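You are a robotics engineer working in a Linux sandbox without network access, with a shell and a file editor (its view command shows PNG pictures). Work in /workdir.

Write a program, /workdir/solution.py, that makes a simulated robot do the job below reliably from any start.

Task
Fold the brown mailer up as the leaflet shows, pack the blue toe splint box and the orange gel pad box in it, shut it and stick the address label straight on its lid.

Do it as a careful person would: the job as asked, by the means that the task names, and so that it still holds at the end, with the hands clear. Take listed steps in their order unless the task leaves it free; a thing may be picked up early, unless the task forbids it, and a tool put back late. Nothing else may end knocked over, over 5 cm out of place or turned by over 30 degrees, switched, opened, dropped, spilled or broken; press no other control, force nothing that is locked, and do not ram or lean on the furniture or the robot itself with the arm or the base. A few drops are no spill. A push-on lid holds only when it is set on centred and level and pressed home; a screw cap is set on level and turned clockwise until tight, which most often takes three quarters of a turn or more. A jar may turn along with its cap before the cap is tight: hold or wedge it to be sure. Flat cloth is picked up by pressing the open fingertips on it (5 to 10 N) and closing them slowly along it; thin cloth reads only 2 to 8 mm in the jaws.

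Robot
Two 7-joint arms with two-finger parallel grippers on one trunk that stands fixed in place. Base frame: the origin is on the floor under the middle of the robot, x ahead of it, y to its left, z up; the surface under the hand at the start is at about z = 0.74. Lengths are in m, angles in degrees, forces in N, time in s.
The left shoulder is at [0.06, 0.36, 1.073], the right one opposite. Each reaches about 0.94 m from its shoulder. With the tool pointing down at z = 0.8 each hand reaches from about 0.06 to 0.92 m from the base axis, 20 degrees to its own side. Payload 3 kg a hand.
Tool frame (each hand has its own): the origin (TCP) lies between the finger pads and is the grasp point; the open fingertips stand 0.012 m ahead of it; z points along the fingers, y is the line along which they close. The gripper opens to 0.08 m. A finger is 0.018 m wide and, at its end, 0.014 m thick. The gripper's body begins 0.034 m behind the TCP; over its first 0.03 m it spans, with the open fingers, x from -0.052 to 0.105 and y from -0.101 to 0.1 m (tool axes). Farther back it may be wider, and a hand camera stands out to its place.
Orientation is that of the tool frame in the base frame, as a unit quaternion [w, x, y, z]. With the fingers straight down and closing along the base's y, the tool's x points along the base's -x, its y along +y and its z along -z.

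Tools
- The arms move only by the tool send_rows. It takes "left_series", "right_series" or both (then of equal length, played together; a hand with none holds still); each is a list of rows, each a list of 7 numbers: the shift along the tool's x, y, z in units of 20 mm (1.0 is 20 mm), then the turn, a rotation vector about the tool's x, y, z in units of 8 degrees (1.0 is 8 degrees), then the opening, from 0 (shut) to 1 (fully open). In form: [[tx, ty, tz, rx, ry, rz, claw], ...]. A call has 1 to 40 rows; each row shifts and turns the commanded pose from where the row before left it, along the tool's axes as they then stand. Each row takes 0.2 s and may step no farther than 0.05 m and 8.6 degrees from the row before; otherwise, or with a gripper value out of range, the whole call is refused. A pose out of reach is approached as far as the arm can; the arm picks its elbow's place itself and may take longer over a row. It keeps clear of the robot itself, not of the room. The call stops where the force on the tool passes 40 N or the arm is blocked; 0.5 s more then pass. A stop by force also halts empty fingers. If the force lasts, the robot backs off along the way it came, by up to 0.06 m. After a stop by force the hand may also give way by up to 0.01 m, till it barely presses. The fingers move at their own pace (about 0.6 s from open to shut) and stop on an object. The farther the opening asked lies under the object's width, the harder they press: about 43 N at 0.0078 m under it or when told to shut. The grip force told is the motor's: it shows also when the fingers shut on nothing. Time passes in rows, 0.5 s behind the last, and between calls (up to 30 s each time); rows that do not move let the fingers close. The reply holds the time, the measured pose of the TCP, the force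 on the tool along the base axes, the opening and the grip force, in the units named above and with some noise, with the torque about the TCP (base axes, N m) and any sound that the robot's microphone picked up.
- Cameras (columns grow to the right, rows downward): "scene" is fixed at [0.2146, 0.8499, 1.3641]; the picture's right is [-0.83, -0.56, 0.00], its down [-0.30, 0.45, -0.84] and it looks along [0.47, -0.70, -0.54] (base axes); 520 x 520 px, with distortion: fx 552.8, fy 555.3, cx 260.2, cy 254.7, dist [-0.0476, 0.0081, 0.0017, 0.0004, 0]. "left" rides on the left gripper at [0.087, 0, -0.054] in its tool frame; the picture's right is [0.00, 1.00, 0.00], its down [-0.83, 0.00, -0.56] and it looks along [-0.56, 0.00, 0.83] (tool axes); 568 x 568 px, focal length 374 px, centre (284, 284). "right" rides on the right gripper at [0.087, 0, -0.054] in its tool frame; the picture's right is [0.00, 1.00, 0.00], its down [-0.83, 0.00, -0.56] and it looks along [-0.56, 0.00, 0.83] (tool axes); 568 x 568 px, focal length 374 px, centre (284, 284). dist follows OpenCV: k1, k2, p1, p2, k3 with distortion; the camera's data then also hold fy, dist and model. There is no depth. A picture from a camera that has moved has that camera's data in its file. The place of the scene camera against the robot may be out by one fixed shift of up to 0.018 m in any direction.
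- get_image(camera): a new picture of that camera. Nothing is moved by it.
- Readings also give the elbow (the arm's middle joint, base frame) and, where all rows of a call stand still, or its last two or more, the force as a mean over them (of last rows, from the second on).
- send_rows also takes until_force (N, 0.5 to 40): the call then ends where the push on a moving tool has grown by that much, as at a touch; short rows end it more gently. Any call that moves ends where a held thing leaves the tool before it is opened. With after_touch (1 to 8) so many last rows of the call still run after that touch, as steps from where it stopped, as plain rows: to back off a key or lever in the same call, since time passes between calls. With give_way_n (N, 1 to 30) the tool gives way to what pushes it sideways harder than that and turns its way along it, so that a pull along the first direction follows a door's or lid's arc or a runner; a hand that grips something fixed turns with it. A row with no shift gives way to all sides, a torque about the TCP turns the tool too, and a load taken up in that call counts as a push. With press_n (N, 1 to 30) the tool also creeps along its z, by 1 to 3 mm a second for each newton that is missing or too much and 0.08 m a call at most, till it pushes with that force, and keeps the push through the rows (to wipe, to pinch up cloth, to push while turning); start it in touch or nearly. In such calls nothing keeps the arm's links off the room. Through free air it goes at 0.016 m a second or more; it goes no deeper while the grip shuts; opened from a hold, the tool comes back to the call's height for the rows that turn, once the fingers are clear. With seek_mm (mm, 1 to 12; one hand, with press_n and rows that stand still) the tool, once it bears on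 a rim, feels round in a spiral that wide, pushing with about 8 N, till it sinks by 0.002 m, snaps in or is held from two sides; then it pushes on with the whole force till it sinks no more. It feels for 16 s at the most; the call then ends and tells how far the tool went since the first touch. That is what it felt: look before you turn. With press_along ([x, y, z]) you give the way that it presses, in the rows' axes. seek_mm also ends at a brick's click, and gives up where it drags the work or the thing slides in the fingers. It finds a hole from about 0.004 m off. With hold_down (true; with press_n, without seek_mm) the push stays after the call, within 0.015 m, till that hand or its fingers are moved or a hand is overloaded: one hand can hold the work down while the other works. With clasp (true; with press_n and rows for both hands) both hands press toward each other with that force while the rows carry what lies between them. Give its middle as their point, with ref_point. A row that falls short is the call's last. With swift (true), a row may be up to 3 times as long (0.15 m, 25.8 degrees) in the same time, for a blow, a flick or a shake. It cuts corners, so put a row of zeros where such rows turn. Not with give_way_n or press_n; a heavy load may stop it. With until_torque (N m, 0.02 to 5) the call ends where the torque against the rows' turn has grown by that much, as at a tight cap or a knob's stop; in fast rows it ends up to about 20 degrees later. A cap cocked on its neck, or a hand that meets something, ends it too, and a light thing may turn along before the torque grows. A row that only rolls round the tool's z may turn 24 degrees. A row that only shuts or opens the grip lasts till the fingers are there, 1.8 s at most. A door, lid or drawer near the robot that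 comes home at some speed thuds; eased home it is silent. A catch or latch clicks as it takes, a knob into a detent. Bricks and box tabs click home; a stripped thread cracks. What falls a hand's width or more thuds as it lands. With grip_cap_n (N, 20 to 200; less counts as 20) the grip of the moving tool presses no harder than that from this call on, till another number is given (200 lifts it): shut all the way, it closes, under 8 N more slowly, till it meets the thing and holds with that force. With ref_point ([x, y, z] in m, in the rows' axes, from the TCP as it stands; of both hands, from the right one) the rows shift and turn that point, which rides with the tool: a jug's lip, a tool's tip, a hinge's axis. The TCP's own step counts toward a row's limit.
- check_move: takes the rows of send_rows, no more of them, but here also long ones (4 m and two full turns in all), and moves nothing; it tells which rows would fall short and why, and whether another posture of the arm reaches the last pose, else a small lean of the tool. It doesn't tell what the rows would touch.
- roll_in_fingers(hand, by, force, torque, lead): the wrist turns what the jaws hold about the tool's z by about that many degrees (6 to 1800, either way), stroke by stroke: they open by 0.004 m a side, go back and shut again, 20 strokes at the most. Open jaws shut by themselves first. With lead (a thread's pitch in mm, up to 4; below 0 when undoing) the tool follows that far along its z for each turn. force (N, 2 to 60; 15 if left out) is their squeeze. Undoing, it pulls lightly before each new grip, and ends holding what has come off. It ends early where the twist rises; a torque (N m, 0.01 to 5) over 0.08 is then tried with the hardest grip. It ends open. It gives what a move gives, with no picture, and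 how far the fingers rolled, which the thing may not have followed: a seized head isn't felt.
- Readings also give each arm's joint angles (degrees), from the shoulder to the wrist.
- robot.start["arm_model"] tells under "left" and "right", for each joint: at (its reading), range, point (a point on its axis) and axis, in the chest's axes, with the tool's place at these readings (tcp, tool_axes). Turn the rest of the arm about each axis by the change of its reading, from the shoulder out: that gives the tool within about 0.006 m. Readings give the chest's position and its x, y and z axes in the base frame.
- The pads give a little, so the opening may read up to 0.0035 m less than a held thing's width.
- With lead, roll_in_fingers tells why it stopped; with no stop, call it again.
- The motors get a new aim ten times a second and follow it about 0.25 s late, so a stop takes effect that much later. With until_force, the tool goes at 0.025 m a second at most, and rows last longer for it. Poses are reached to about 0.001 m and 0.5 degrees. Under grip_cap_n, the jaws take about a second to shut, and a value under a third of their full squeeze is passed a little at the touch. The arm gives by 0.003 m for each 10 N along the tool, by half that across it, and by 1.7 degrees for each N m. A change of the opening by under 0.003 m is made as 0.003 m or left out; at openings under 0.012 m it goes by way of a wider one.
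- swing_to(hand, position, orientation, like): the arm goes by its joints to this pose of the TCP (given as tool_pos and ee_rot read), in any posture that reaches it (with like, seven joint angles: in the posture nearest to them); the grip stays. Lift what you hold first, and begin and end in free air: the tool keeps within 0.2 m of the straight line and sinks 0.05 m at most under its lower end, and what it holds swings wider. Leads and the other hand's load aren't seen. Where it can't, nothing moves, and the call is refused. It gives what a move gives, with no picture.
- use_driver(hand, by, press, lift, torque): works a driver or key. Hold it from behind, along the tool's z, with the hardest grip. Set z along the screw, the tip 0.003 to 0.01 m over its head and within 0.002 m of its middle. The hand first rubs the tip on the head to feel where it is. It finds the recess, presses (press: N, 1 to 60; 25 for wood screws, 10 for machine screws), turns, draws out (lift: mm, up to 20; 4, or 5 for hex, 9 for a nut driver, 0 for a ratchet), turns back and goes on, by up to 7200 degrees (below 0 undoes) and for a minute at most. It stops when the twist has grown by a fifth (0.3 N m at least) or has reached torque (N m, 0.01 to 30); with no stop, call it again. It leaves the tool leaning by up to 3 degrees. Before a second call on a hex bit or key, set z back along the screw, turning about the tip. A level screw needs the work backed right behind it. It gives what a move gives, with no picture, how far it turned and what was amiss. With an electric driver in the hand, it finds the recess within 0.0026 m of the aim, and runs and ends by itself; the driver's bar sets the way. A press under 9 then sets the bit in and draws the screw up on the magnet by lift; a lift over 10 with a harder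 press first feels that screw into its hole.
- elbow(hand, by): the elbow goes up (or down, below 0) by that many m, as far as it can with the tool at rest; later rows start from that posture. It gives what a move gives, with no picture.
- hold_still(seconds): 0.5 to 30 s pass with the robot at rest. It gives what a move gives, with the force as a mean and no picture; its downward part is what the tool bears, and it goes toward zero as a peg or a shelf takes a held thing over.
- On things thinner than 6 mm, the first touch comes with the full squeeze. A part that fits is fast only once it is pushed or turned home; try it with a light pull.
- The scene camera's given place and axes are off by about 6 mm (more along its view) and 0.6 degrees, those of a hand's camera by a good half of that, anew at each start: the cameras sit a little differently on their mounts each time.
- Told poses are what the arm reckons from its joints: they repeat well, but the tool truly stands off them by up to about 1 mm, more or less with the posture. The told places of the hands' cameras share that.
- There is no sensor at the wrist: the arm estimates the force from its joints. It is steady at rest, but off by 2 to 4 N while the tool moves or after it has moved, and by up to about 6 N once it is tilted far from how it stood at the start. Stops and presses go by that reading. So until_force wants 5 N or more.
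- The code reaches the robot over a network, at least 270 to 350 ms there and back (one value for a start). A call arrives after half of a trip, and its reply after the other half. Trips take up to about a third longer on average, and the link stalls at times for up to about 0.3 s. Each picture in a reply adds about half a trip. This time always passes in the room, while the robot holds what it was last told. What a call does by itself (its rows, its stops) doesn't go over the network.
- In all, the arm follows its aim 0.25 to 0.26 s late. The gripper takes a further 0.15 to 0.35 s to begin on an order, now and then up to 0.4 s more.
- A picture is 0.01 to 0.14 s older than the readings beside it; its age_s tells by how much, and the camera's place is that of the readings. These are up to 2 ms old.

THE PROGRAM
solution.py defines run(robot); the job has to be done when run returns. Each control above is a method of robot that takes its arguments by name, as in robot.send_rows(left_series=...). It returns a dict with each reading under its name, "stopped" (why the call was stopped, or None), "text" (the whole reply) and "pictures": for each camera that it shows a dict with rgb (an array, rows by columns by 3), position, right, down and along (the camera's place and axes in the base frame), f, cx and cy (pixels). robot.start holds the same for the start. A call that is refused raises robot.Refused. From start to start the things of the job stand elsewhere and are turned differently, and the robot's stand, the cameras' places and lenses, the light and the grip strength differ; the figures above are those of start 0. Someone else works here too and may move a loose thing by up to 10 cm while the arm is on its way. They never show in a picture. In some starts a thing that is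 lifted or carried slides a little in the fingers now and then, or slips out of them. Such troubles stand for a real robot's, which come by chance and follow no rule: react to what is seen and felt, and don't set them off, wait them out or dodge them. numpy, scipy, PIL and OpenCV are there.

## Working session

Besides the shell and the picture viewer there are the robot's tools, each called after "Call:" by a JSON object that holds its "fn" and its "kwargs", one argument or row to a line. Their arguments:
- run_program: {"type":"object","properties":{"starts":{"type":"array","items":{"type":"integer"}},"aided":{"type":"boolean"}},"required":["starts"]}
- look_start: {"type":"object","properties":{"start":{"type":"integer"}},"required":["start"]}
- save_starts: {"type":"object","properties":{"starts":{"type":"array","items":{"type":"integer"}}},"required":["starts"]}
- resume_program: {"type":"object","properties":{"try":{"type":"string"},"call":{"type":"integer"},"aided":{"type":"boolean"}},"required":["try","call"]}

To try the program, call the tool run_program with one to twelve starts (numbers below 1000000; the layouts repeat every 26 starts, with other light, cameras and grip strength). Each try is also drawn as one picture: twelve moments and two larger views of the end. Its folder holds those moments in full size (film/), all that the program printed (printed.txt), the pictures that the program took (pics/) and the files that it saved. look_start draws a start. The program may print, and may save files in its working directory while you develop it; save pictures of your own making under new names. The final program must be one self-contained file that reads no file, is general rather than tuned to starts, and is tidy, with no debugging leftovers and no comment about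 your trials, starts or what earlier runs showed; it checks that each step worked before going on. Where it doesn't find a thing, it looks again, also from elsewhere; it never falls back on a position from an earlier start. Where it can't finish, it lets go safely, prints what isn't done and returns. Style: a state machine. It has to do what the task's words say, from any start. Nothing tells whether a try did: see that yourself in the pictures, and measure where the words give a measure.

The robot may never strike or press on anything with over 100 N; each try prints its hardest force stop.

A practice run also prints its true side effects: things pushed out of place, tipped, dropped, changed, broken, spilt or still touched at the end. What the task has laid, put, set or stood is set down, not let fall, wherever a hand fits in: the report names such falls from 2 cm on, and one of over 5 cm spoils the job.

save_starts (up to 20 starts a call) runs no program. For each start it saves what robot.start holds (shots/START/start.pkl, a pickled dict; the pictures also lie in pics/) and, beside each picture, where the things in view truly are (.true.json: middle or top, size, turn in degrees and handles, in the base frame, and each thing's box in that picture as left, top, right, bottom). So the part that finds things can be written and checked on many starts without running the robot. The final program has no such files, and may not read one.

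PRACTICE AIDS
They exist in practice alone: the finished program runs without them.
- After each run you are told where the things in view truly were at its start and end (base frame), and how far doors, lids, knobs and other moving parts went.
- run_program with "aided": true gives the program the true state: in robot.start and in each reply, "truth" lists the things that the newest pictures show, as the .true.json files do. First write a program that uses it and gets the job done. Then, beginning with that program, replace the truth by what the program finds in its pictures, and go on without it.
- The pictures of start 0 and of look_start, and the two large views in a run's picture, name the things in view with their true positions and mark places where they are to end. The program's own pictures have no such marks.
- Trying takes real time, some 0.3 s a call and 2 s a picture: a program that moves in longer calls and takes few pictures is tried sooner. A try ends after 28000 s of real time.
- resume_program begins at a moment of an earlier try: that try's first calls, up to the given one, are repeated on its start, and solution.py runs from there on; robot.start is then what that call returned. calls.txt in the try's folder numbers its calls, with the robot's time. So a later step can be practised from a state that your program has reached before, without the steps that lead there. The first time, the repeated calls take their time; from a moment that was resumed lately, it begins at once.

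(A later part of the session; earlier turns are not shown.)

View /workdir/tmp/a.png

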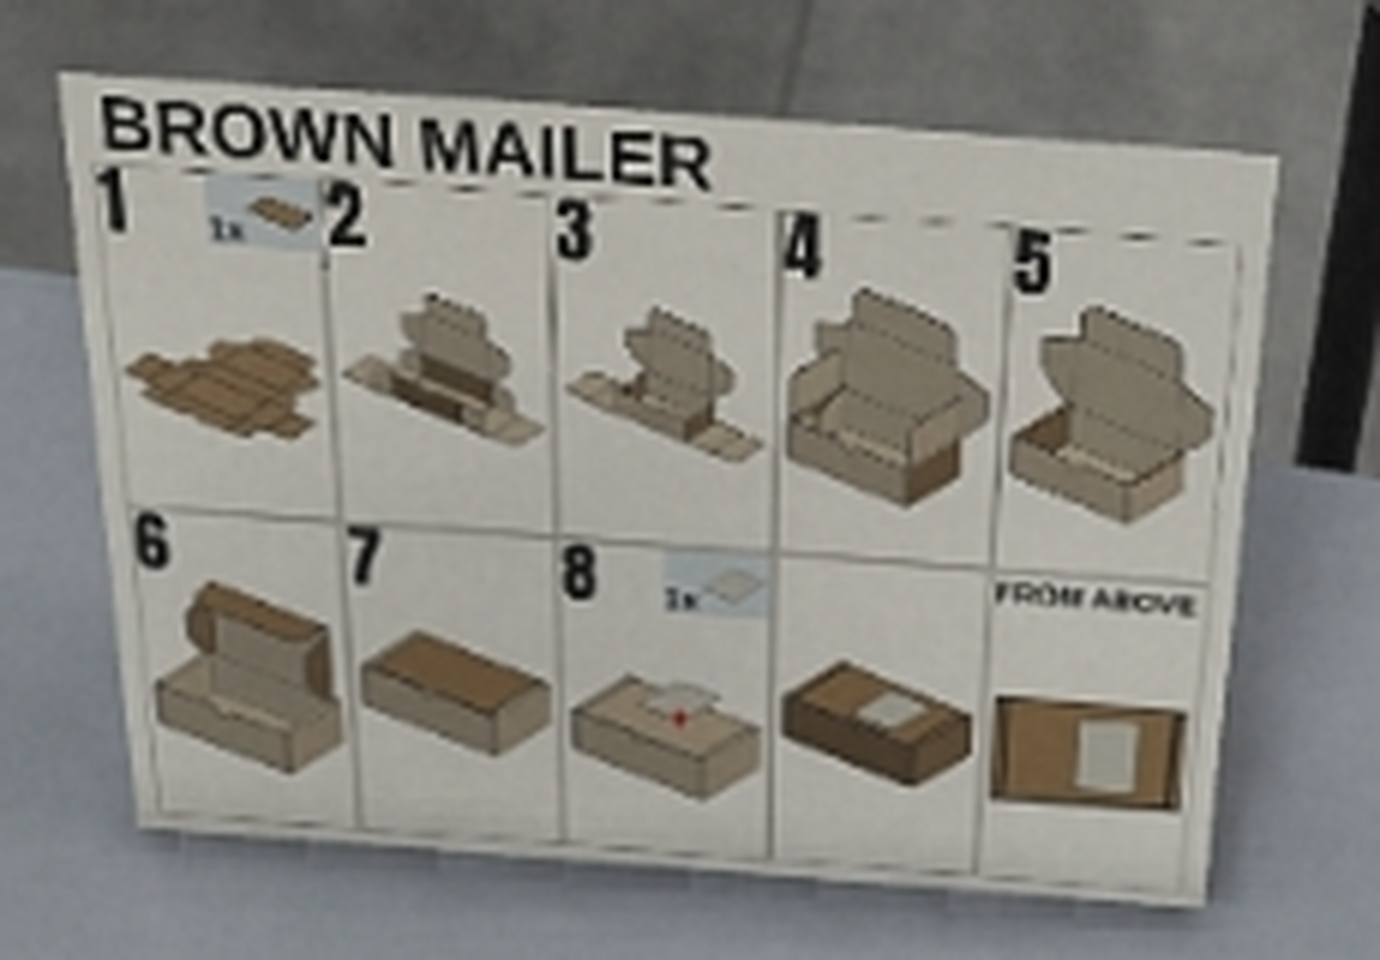

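```bash
cd /workdir; cat > lib.py <<'E'
import numpy as np, cv2, pickle
from scipy.spatial.transform import Rotation as Rot
np.set_printoptions(precision=4,suppress=True,linewidth=200)
HANDS=('left','right')
def unit(v):
    v=np.asarray(v,float); return v/np.linalg.norm(v)
def rot(axis,deg): return Rot.from_rotvec(unit(axis)*np.radians(deg)).as_matrix()
def q2R(q): return Rot.from_quat([q[1],q[2],q[3],q[0]]).as_matrix()
def R2q(R):
    q=Rot.from_matrix(R).as_quat(); return [float(q[3]),float(q[0]),float(q[1]),float(q[2])]
DOWN=np.array([[-1.,0,0],[0,1,0],[0,0,-1]])
CAMP=np.array([0.087,0,-0.054])
CAMR=np.array([[0,1,0],unit([-0.827,0,-0.562]),unit([-0.562,0,0.827])]).T
def look_pose(eye,target,down):
    a=unit(np.subtract(target,eye)); d=np.asarray(down,float); d=unit(d-a*(d@a)); r=np.cross(d,a)
    R=np.array([r,d,a]).T@CAMR.T
    return np.asarray(eye)-R@CAMP,R
class Bot:
    def __init__(s,robot):
        s.r=robot; s.last=robot.start; s.cmd={}; s.n=0
        for h in HANDS: s.sync(h); 
        s.g={h:min(1,s.last[h+'_opening']/0.08) for h in HANDS}
    def pose(s,h): return np.array(s.last[h+'_tool_pos']),q2R(s.last[h+'_ee_rot'])
    def sync(s,h): s.cmd[h]=s.pose(h)
    def force(s,h): return np.array(s.last[h+'_force'])
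    def rows(s,h,poses):
        p,R=s.cmd[h]; out=[]
        for q,Q,g in poses:
            out.append([*(R.T@(q-p)/0.02),*(np.degrees(Rot.from_matrix(R.T@Q).as_rotvec())/8),float(np.clip(g,0,1))])
            p,R=q,Q
        return [[float(x) for x in r] for r in out]
    def send(s,paths,**kw):
        n=max(len(v) for v in paths.values())
        paths={h:list(v)+[v[-1]]*(n-len(v)) for h,v in paths.items()}
        for i in range(0,n,40):
            s.last=s.r.send_rows(**{h+'_series':s.rows(h,v[i:i+40]) for h,v in paths.items()},**kw)
            for h,v in paths.items():
                q,Q,g=v[i:i+40][-1]; s.cmd[h]=(q,Q); s.g[h]=g
            if s.last['stopped']:
                print('STOP',s.last['stopped'])
                for h in paths: s.sync(h)
                return False
        return True
    def line(s,h,p=None,R=None,g=None,step=0.03,turn=8,start=None,n=None):
        p0,R0=start or s.cmd[h]
        p=p0 if p is None else np.asarray(p,float); R=R0 if R is None else R; g=s.g[h] if g is None else g
        rv=Rot.from_matrix(R0.T@R).as_rotvec()
        n=n or max(1,int(np.ceil(max(np.linalg.norm(p-p0)/step,np.degrees(np.linalg.norm(rv))/turn))))
        return [(p0+(p-p0)*k/n,R0@Rot.from_rotvec(rv*k/n).as_matrix(),g) for k in range(1,n+1)]
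    def go(s,h,p=None,R=None,g=None,step=0.03,turn=8,**kw):
        return s.send({h:s.line(h,p,R,g,step,turn)},**kw)
    def show(s,h,tag=''):
        p,R=s.pose(h); q,Q=s.cmd[h]
        print(tag,h,'t',s.last['time'],'p',p,'err mm',np.round((p-q)*1000,1),'deg',round(np.degrees(Rot.from_matrix(Q.T@R).magnitude()),1),'F',s.force(h),'open',s.last[h+'_opening'],'J',s.last[h+'_joint angles'])
    def pic(s,cam,name=None):
        r=s.r.get_image(camera=cam); p=r['pictures'][cam]
        if name:
            pickle.dump((p,r.get('truth')),open(name+'.pkl','wb')); cv2.imwrite(name+'.png',p['rgb'][:,:,::-1])
        return p
E
cat > solution.py <<'E'
import sys,os; sys.path.insert(0,'/workdir')
from lib import *
def run(robot):
    print(os.getcwd(), [x for x in dir(robot) if not x.startswith('_')])
    b=Bot(robot)
    b.go('right',[0.5,-0.35,1.05],DOWN); b.show('right'); print(b.last['text']); print(b.last.keys(), b.last['pictures'].keys())
    for i,(e,t,d) in enumerate([([0.72,0.2,1.12],[1.02,0.2,0.88],[0,0,1]),([0.8,0.3,1.05],[1.02,0.3,0.88],[0,0,1]),([0.8,0.1,1.05],[1.02,0.1,0.88],[0,0,1]),
        ([0.6,0.13,1.2],[0.62,0.13,0.74],[1,0,0]),([0.68,0.2,0.97],[0.69,0.2,0.74],[1,0,0]),([0.68,0.03,0.97],[0.69,0.03,0.74],[1,0,0]),([0.52,0.14,0.97],[0.53,0.14,0.74],[1,0,0])]):
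        b.go('left',*look_pose(e,t,d)); b.show('left'); b.pic('left',f'v{i}')
    b.go('left',[0.45,0.35,1.05],DOWN)
    for i,(e,t,d) in enumerate([([0.74,-0.125,1.0],[0.76,-0.125,0.8],[1,0,0]),([0.6,-0.1,0.92],[0.76,-0.125,0.8],[0,0,1])]):
        b.go('right',*look_pose(e,t,d)); b.show('right'); b.pic('right',f'f{i}')
    b.go('right',[0.5,-0.35,1.05],DOWN)
E
```

```text
(no output)
```

Call:
{"fn": "run_program", "kwargs": {
  "starts": [0],
  "aided": true
}}

```text
start 0: the program ran to its end; ended at 39 s after 21 calls; force stops 0; side effects: none; picture: runs/002_start0/film.png
truly, at the start (base frame, m): brown mailer middle [0.694, 0.113, 0.741], turned 80.0 degrees; blue toe splint box middle [0.656, 0.538, 0.749], turned -137.0 degrees; brown mailer inside top [0.69, 0.114, 0.743], turned 80.0 degrees; orange gel pad box middle [0.532, 0.385, 0.748], turned 79.0 degrees; address label middle [0.759, -0.125, 0.815], turned -103.0 degrees; label feeder middle [0.801, -0.135, 0.777], turned -103.0 degrees; brown mailer left inner wall middle [0.661, -0.075, 0.741], turned to 0.0 degrees (shut 90.0, open 0.0); brown mailer left wall top middle [0.666, -0.042, 0.741], turned to 0.0 degrees (shut 90.0, open 0.0); brown mailer left outer wall middle [0.672, -0.009, 0.741], turned to -0.0 degrees (shut 90.0, open 0.0); brown mailer left front ear middle [0.758, -0.015, 0.741], turned to -0.0 degrees (shut 90.0, open 0.0); brown mailer left back ear middle [0.59, 0.015, 0.741], turned to 0.0 degrees (shut 90.0, open 0.0); brown mailer right lid wing middle [0.542, 0.247, 0.741], turned to 0.0 degrees (shut 90.0, open 0.0); brown mailer tuck flap middle [0.444, 0.158, 0.741], turned to -0.0 degrees (shut 90.0, open 0.0); brown mailer lid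 middle [0.524, 0.144, 0.741], turned to -0.0 degrees (shut 90.0, open 0.0); brown mailer left lid wing middle [0.505, 0.041, 0.741], turned to 0.0 degrees (shut 90.0, open 0.0); brown mailer right back ear middle [0.63, 0.242, 0.741], turned to 0.0 degrees (shut 90.0, open 0.0)
truly, at the end (base frame, m): brown mailer middle [0.694, 0.113, 0.741], turned 80.0 degrees; blue toe splint box middle [0.656, 0.538, 0.749], turned -137.0 degrees; brown mailer inside top [0.69, 0.114, 0.743], turned 80.0 degrees; orange gel pad box middle [0.532, 0.385, 0.748], turned 79.0 degrees; address label middle [0.759, -0.125, 0.815], turned -103.0 degrees; brown mailer right lid wing middle [0.542, 0.247, 0.741], turned to 0.0 degrees (shut 90.0, open 0.0); brown mailer right back ear middle [0.63, 0.242, 0.741], turned to 0.0 degrees (shut 90.0, open 0.0); brown mailer tuck flap middle [0.444, 0.158, 0.741], turned to -0.0 degrees (shut 90.0, open 0.0)
truly, parts that move: brown mailer left inner wall turns from 90 (shut) to 0 (open) degrees: 0 at the start, 0 to 0 on the way, 0 at the end; brown mailer left wall top turns from 90 (shut) to 0 (open) degrees: 0 at the start, 0 to 0 on the way, 0 at the end; brown mailer left outer wall turns from 90 (shut) to 0 (open) degrees: -0 at the start, -0 to -0 on the way, -0 at the end; brown mailer left front ear turns from 90 (shut) to 0 (open) degrees: -0 at the start, -0 to -0 on the way, -0 at the end; brown mailer left back ear turns from 90 (shut) to 0 (open) degrees: 0 at the start, 0 to 0 on the way, 0 at the end; brown mailer right lid wing turns from 90 (shut) to 0 (open) degrees: 0 at the start, 0 to 0 on the way, 0 at the end; brown mailer tuck flap turns from 90 (shut) to 0 (open) degrees: -0 at the start, -0 to -0 on the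 way, -0 at the end; brown mailer lid turns from 90 (shut) to 0 (open) degrees: -0 at the start, -0 to -0 on the way, -0 at the end
[0.4239, 0.3335, 1.0519]
left_ee_rot: [-0.001, -0.001, 1.0, -0.001]
left_force: [0.4, 1.4, -0.9]
left_moment: [-0.04, 0.05, 0.15]
left_opening: 0.0799
left_grasp_force: 0.1
left_joint angles: [2.9, -31.5, 1.2, 152.4, 0.8, 59.2, 3.6]
left_elbow: [-0.035, 0.3628, 1.3851]
right_tool_pos: [0.4996, -0.3501, 1.0492]
right_ee_rot: [0.002, 0.001, 1.0, 0.0]
right_force: [0.3, 1.4, 1.2]
right_moment: [-0.15, 0.13, -0.16]
right_opening: 0.0799
right_grasp_force: 0.1
right_joint angles: [4.9, -17.2, -3.5, 140.7, -1.2, 56.3, 2.3]
right_elbow: [0.0459, -0.3661, 1.3989]
right joints allow a turn about the tool's z of: [120.0, -220.0]
chest position: [0.0, 0.0005, 1.073]
chest axes: [[1.0, -0.0001, -0.0002], [0.0001, 1.0, -0.0002], [0.0002, 0.0002, 1.0]]
dict_keys(['stopped', 'text', 'time', 'left_tool_pos', 'left_ee_rot', 'left_force', 'left_moment', 'left_opening', 'left_grasp_force', 'left_joint angles', 'left_elbow', 'right_tool_pos', 'right_ee_rot', 'right_force', 'right_moment', 'right_opening', 'right_grasp_force', 'right_joint angles', 'right_elbow', "right joints allow a turn about the tool's z of", 'chest position', 'chest axes', 'truth', 'pictures']) dict_keys([])
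 left t 6.2 p [0.8191 0.1995 1.0942] err mm [ 0.  -0.5  0.2] deg 0.3 F [-0.2  0.4 -0.6] open 0.0799 J [8.7, 33.0, 5.5, 73.1, -8.1, 57.6, 16.1]
 left t 9.0 p [0.8997 0.3002 1.0253] err mm [ 0.2  0.2 -0.4] deg 0.3 F [-0.4  0.2 -0.7] open 0.0799 J [2.0, 53.0, 4.6, 49.6, -5.9, 59.7, 6.2]
 left t 11.7 p [0.8974 0.186  1.0241] err mm [-2.1 86.  -1.6] deg 0.3 F [-2.1 -0.1 -1.2] open 0.0799 J [11.9, 65.5, 2.4, 27.1, -6.5, 70.0, 13.6]
 left t 15.0 p [0.643  0.2164 1.1075] err mm [-2.6 86.4 -0.8] deg 0.1 F [ 0.4  0.7 -3. ] open 0.0799 J [11.6, 32.7, -0.4, 64.3, 6.7, 114.1, 12.5]
 left t 18.3 p [0.7229 0.2862 0.8777] err mm [-2.7 86.2 -0.6] deg 0.3 F [ 1.2 -0.2  0.3] open 0.0799 J [6.3, 59.3, -1.9, 52.3, 4.3, 100.3, 4.6]
 left t 20.8 p [0.7209 0.164  0.8771] err mm [ -4.7 134.   -1.2] deg 0.1 F [ 1.2  1.2 -0.6] open 0.0799 J [13.5, 73.6, 1.7, 26.3, 6.3, 110.8, 15.2]
 left t 24.0 p [0.5611 0.2746 0.8774] err mm [ -4.5 134.6  -0.9] deg 0.2 F [-0.6  0.5 -1.5] open 0.0799 J [3.4, 26.7, 5.1, 109.5, 2.4, 75.4, 7.5]
 right t 31.4 p [ 0.7456 -0.1593  0.9325] err mm [-45.1 -34.3  21.5] deg 4.6 F [ 0.  -0.1  3.1] open 0.0799 J [13.0, 67.4, 5.0, 29.2, 1.5, 106.5, 15.8]
 right t 34.6 p [ 0.6552 -0.1502  0.9113] err mm [-43.5 -34.8  13.6] deg 4.5 F [-1.7  1.7 -0.2] open 0.0799 J [32.3, 21.0, -13.5, 123.7, -22.4, 15.9, 50.3]
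```

```bash
cd /workdir; ls -R runs/002_start0 | head -60; cat runs/002_start0/calls.txt; head -5 runs/002_start0/printed.txt; ls
```

```text
runs/002_start0:
calls.txt
f0.pkl
f0.png
f1.pkl
f1.png
film
film.png
pics
printed.txt
solution.py
v0.pkl
v0.png
v1.pkl
v1.png
v2.pkl
v2.png
v3.pkl
v3.png
v4.pkl
v4.png
v5.pkl
v5.png
v6.pkl
v6.png

runs/002_start0/film:
00_0s.png
01_6s.png
02_6s.png
03_12s.png
04_18s.png
05_18s.png
06_24s.png
07_24s.png
08_31s.png
09_39s.png
10_39s.png
11_39s.png

runs/002_start0/pics:
000_left.json
000_left.png
000_right.json
000_right.png
000_scene.json
000_scene.png
004_left.json
004_left.png
006_left.json
006_left.png
009_left.json
009_left.png
011_left.json
011_left.png
014_left.json
014_left.png
016_left.json
016_left.png
019_left.json
1 2.5 s send_rows
2 6.2 s send_rows
3 6.6 s get_image
4 9.0 s send_rows
5 9.4 s get_image
6 11.7 s send_rows
7 12.1 s get_image
8 15.0 s send_rows
9 15.4 s get_image
10 18.3 s send_rows
11 18.7 s get_image
12 20.8 s send_rows
13 21.2 s get_image
14 24.0 s send_rows
15 24.4 s get_image
16 27.8 s send_rows
17 31.4 s send_rows
18 31.8 s get_image
19 34.6 s send_rows
20 35.1 s get_image
21 38.5 s send_rows
/workdir/runs/002_start0 ['Refused', 'start']
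 right t 2.5 p [ 0.4996 -0.3501  1.0492] err mm [-0.4 -0.1 -0.8] deg 0.3 F [0.3 1.4 1.2] open 0.0799 J [4.9, -17.2, -3.5, 140.7, -1.2, 56.3, 2.3]
time: 2.5
left_tool_pos: [0.4239, 0.3335, 1.0519]
left_ee_rot: [-0.001, -0.001, 1.0, -0.001]
__pycache__
lib.py
pics
runs
shots
solution.py
start0
tmp
```

View /workdir/runs/002_start0/film.png

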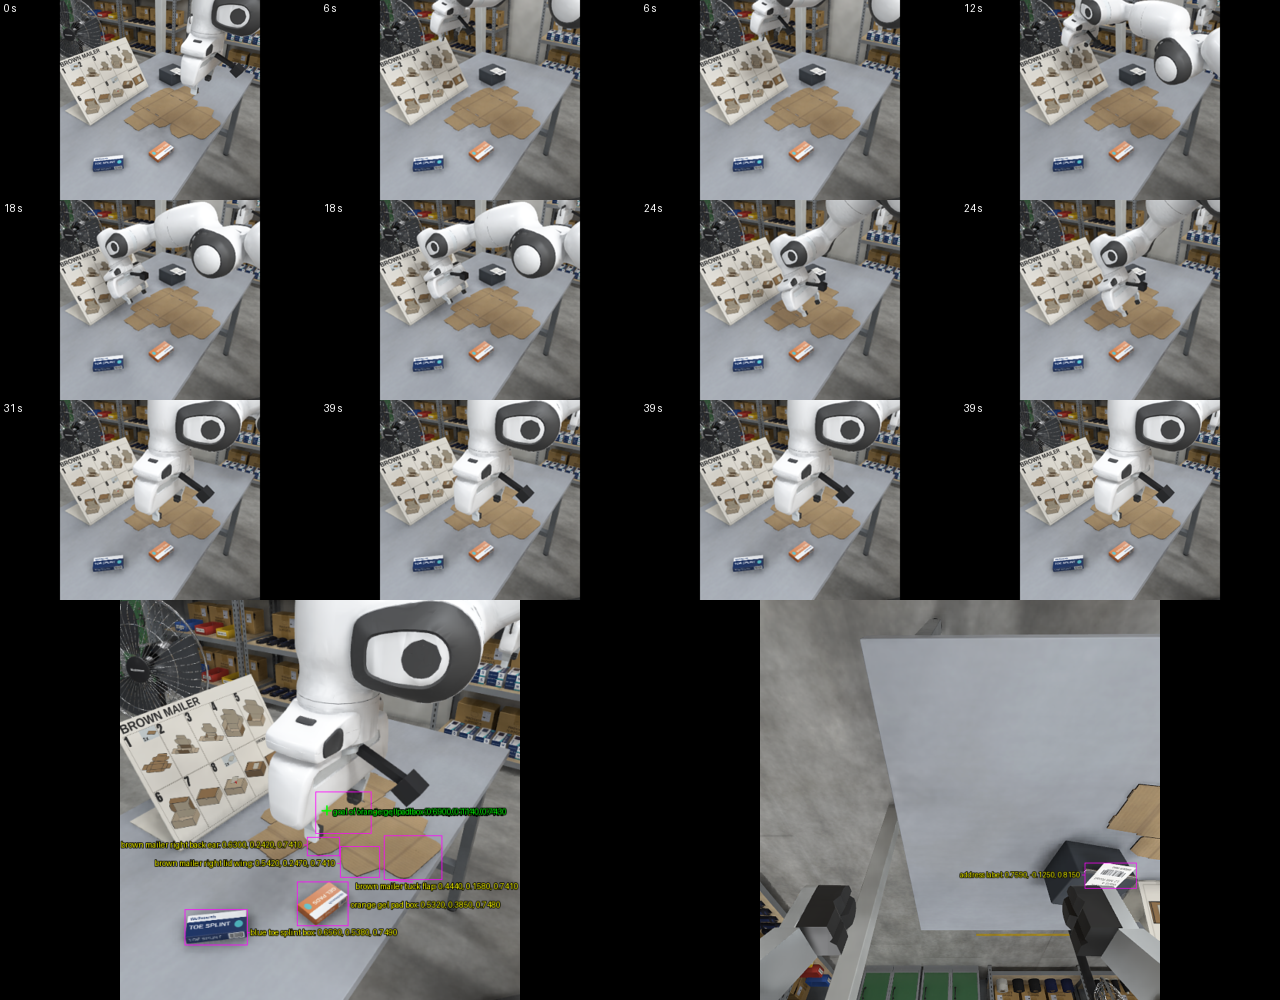

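```bash
cd /workdir; cat > mont.py <<'E'
import sys
from PIL import Image, ImageDraw
# mont.py out cols size files...
out,cols,size=sys.argv[1],int(sys.argv[2]),int(sys.argv[3]); fs=sys.argv[4:]
rows=(len(fs)+cols-1)//cols
W=Image.new('RGB',(cols*size,rows*size))
for i,f in enumerate(fs):
    im=Image.open(f).convert('RGB'); k=size/max(im.size); im=im.resize((int(im.width*k),int(im.height*k)),Image.LANCZOS)
    d=ImageDraw.Draw(im); t='/'.join(f.split('/')[-2:]); d.rectangle([0,0,6*len(t)+4,12],fill='black'); d.text((2,0),t,fill='yellow')
    W.paste(im,((i%cols)*size,(i//cols)*size))
W.save(out)
E
cd runs/002_start0; python3 ../../mont.py ../../tmp/a.png 2 900 v0.png v1.png v2.png v3.png;  python3 ../../mont.py ../../tmp/b.png 3 640 v4.png v5.png v6.png f0.png f1.png
```

```text
(no output)
```

View /workdir/tmp/a.png

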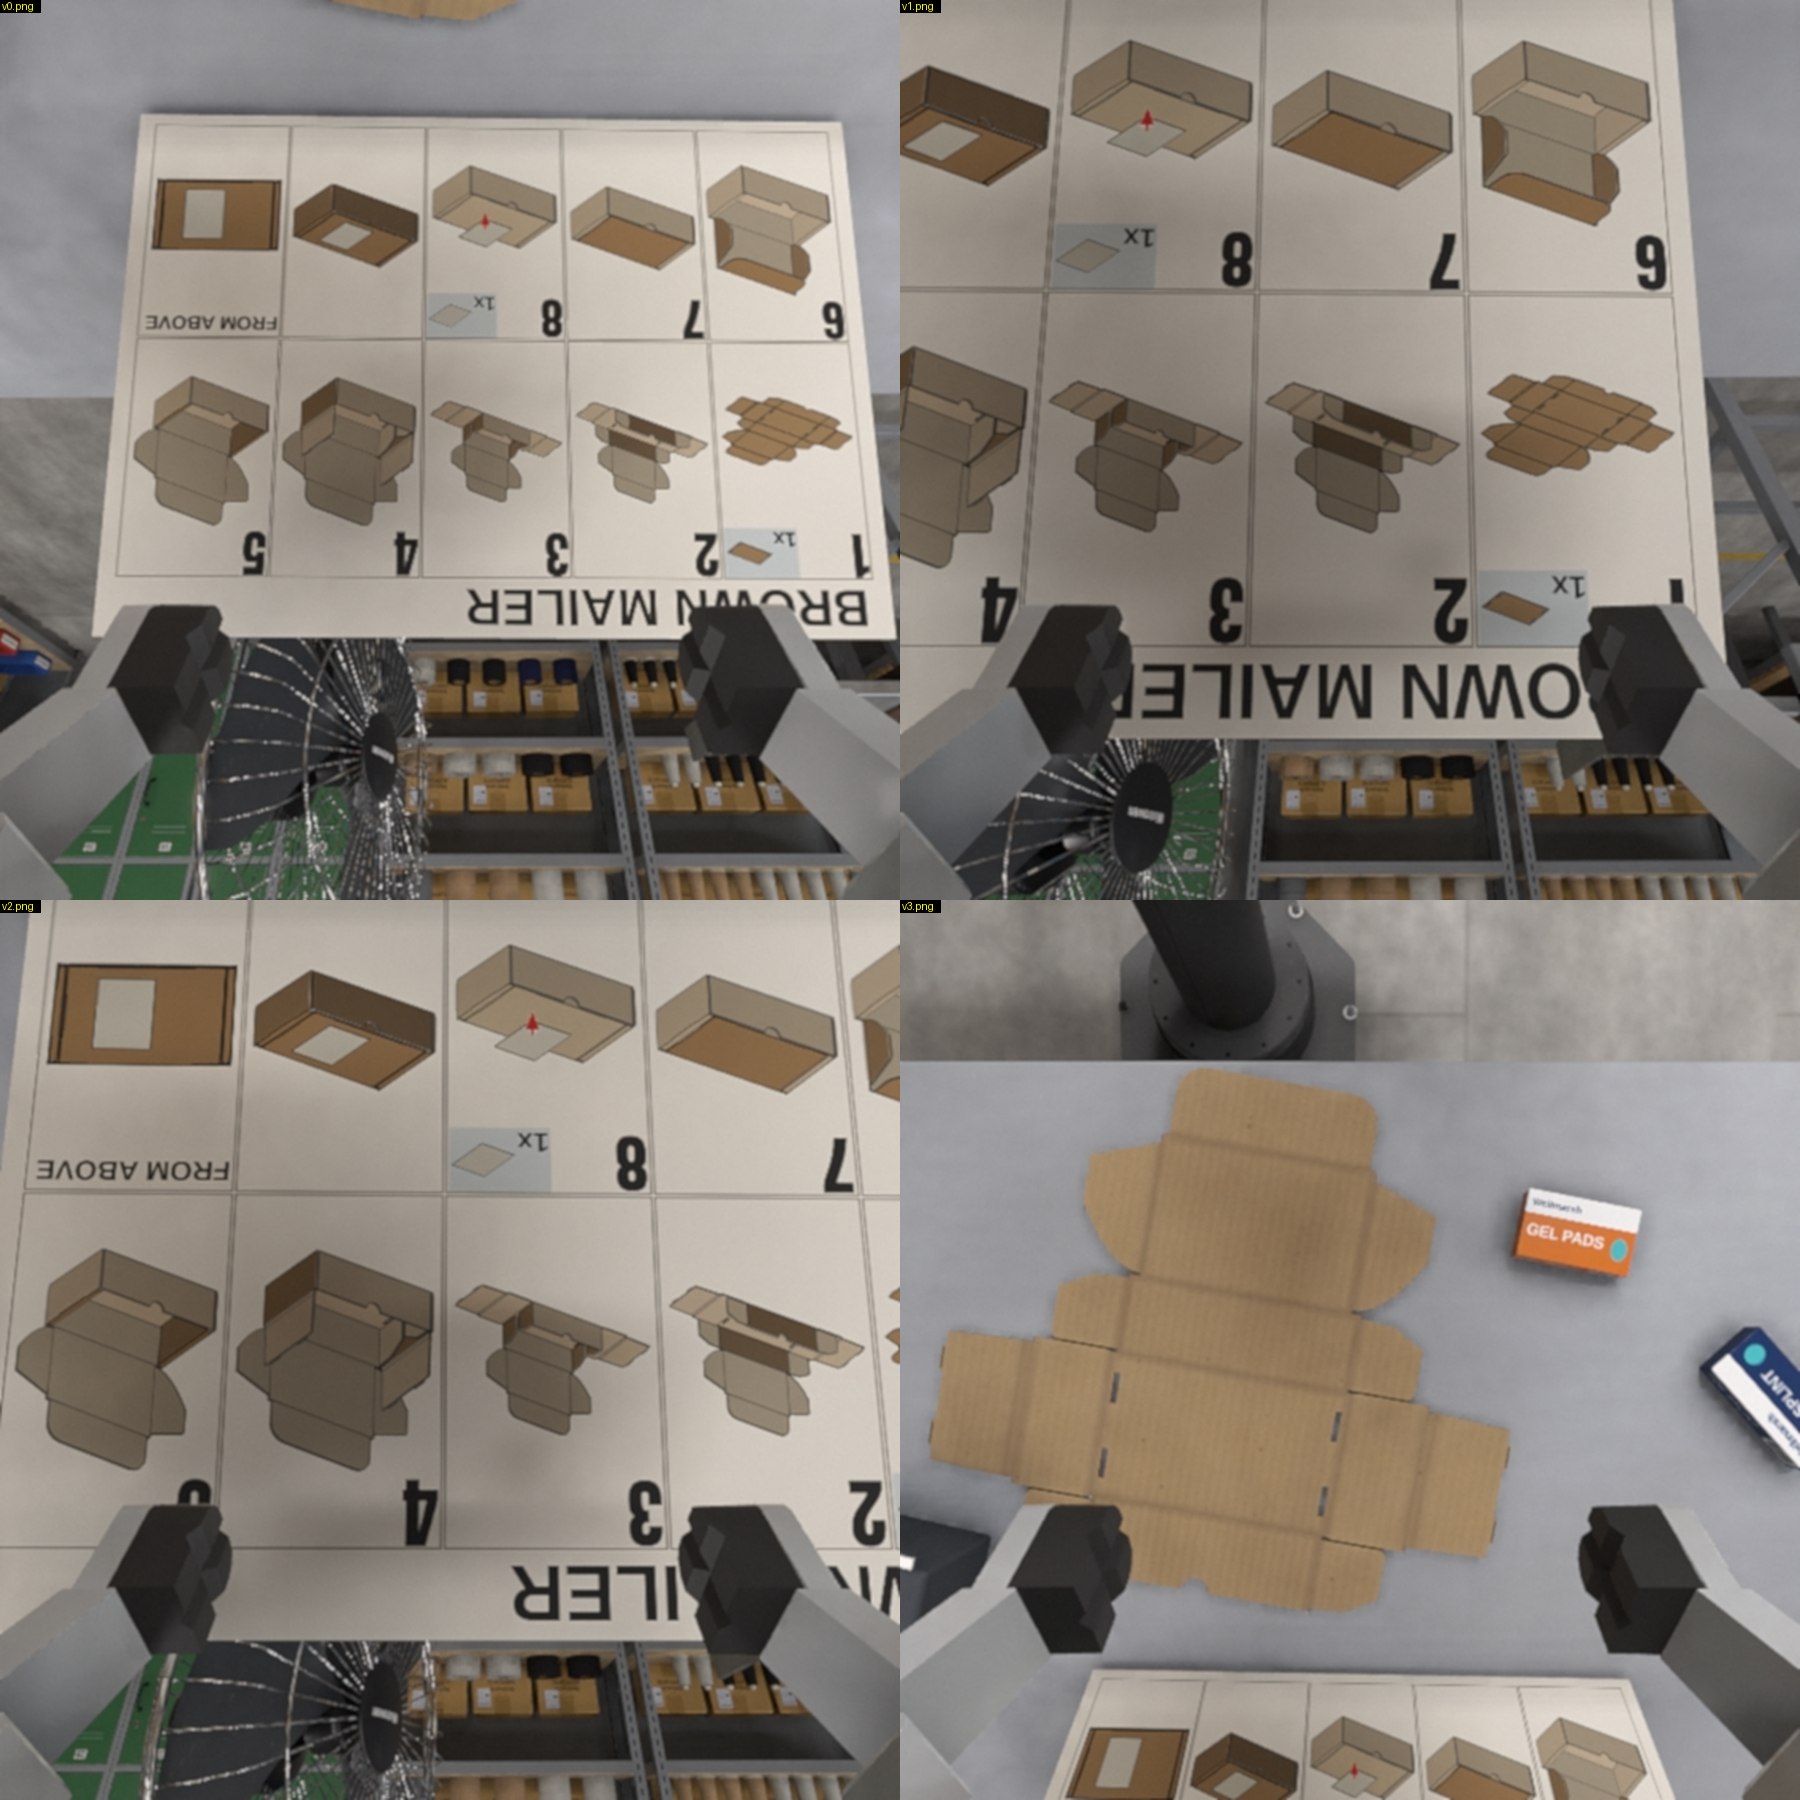

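View /workdir/tmp/b.png

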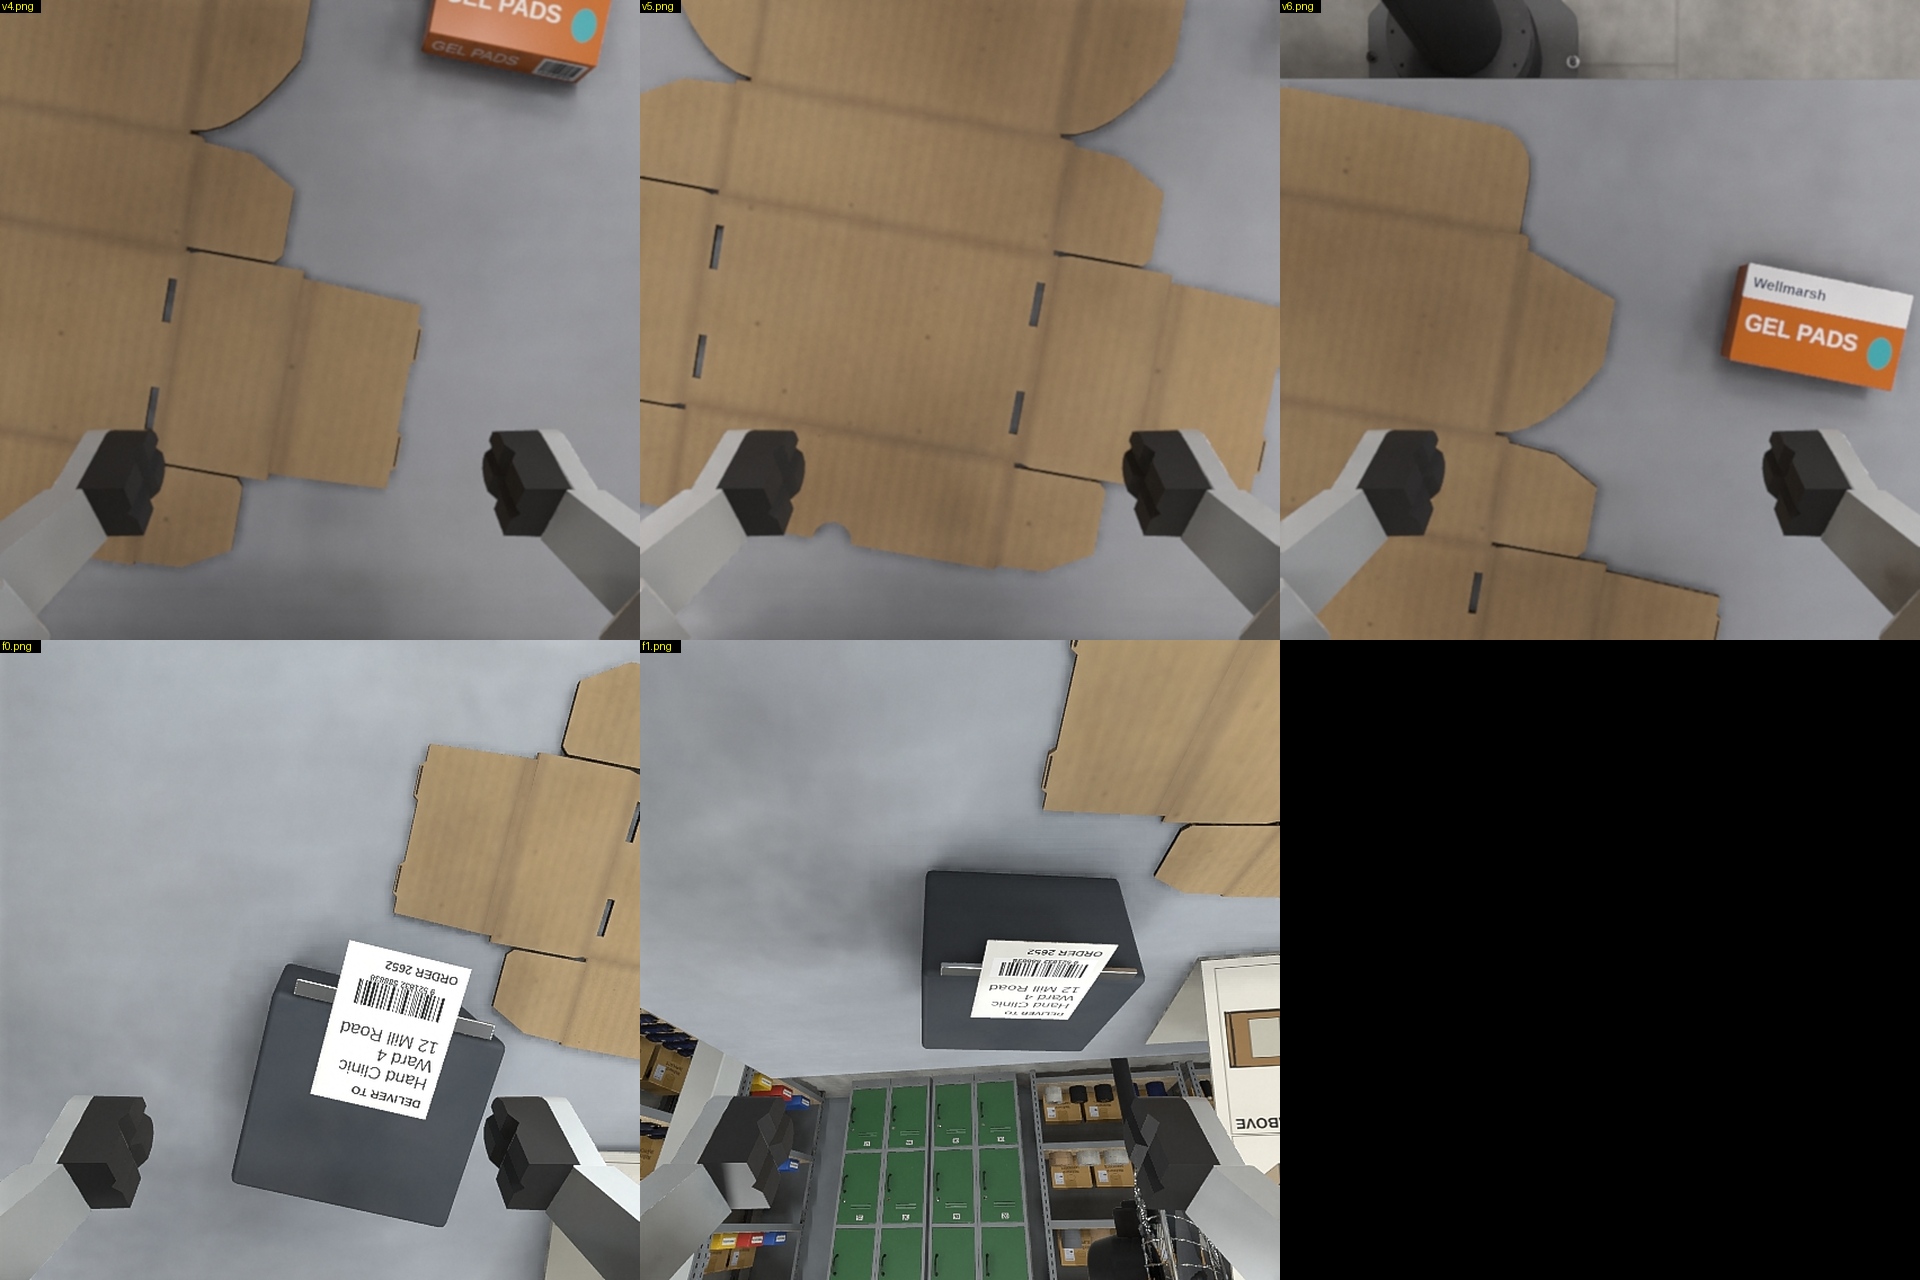

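```bash
cd /workdir; pip list 2>/dev/null | head -40; cat > rect.py <<'E'
import numpy as np, cv2, pickle
def project(p,X):
    d=X-np.asarray(p['position']); z=d@np.asarray(p['along']); x=d@np.asarray(p['right'])/z; y=d@np.asarray(p['down'])/z
    if 'dist' in p:
        k1,k2,p1,p2,k3=p['dist']; r=x*x+y*y; k=1+k1*r+k2*r*r+k3*r**3
        x,y=x*k+2*p1*x*y+p2*(r+2*x*x),y*k+p1*(r+2*y*y)+2*p2*x*y
    u=p['f']*x+p['cx']; v=p.get('fy',p['f'])*y+p['cy']
    u=np.where(z>0.01,u,-1e4)
    return np.stack([u,v],-1)
def rect(p,c,yaw,ur,vr,res,z):
    a=np.radians(yaw); U,V=np.meshgrid(np.arange(ur[0],ur[1],res),np.arange(vr[1],vr[0],-res))
    X=np.stack([c[0]+U*np.cos(a)-V*np.sin(a),c[1]+U*np.sin(a)+V*np.cos(a),np.full_like(U,z)],-1)
    m=(project(p,X)-0.5).astype(np.float32)
    return cv2.remap(p['rgb'],m[...,0],m[...,1],cv2.INTER_CUBIC)
E
python3 - <<'E'
from rect import *
p,t=pickle.load(open('runs/002_start0/v3.pkl','rb'))
print(t[0]); print([x['name'] for x in t])
im=rect(p,[0.694,0.113],79.7,(-0.25,0.25),(-0.15,0.31),0.0004,0.743)[:,:,::-1].copy()
for u in range(-240,250,20):
    x=int((u+250)/0.4); cv2.line(im,(x,0),(x,im.shape[0]),(255,0,0) if u%100==0 else (200,160,120),1); cv2.putText(im,str(u),(x+1,12),0,0.4,(0,0,255))
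for v in range(-140,310,20):
    y=int((310-v)/0.4); cv2.line(im,(0,y),(im.shape[1],y),(255,0,0) if v%100==0 else (200,160,120),1); cv2.putText(im,str(v),(1,y-1),0,0.4,(0,0,255))
cv2.imwrite('tmp/a.png',im)
ims=[]
for i in range(12):
    s=pickle.load(open(f'shots/{i}/start.pkl','rb'))
    a=[rect(s['pictures'][c],[0,0],-90,(-0.8,0.8),(0.1,1.3),0.0033,0.74) for c in ['left','right','scene']]
    im=a[2].copy()
    im=im[:,:,::-1].copy()
    for x in np.arange(0.2,1.3,0.2): y=int((1.3-x)/0.0033); cv2.line(im,(0,y),(500,y),(0,0,255),1); cv2.putText(im,'%.1f'%x,(1,y-1),0,0.4,(0,255,255))
    for x in np.arange(-0.6,0.8,0.2): y=int((0.8-x)/0.0033); cv2.line(im,(y,0),(y,500),(0,0,255),1); cv2.putText(im,'%.1f'%x,(y,10),0,0.4,(0,255,255))
    ims.append(im)
cv2.imwrite('tmp/b.png',np.vstack([np.hstack(ims[i:i+4]) for i in (0,4,8)]))
E
```

```text
{'name': 'brown mailer', 'centre': [0.694, 0.113, 0.741], 'size': [0.186, 0.113, 0.003], 'yaw': 80.0, 'tilt': 0, 'foot_top_z': [0.74, 0.743]}
['brown mailer', 'blue toe splint box', 'brown mailer inside', 'orange gel pad box', 'address label', 'brown mailer right back ear', 'brown mailer right outer wall', 'brown mailer back wall', 'brown mailer right wall top', 'brown mailer right lid wing', 'brown mailer right inner wall', 'brown mailer lid', 'brown mailer right front ear', 'brown mailer front wall', 'brown mailer left back ear', 'brown mailer tuck flap']
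```

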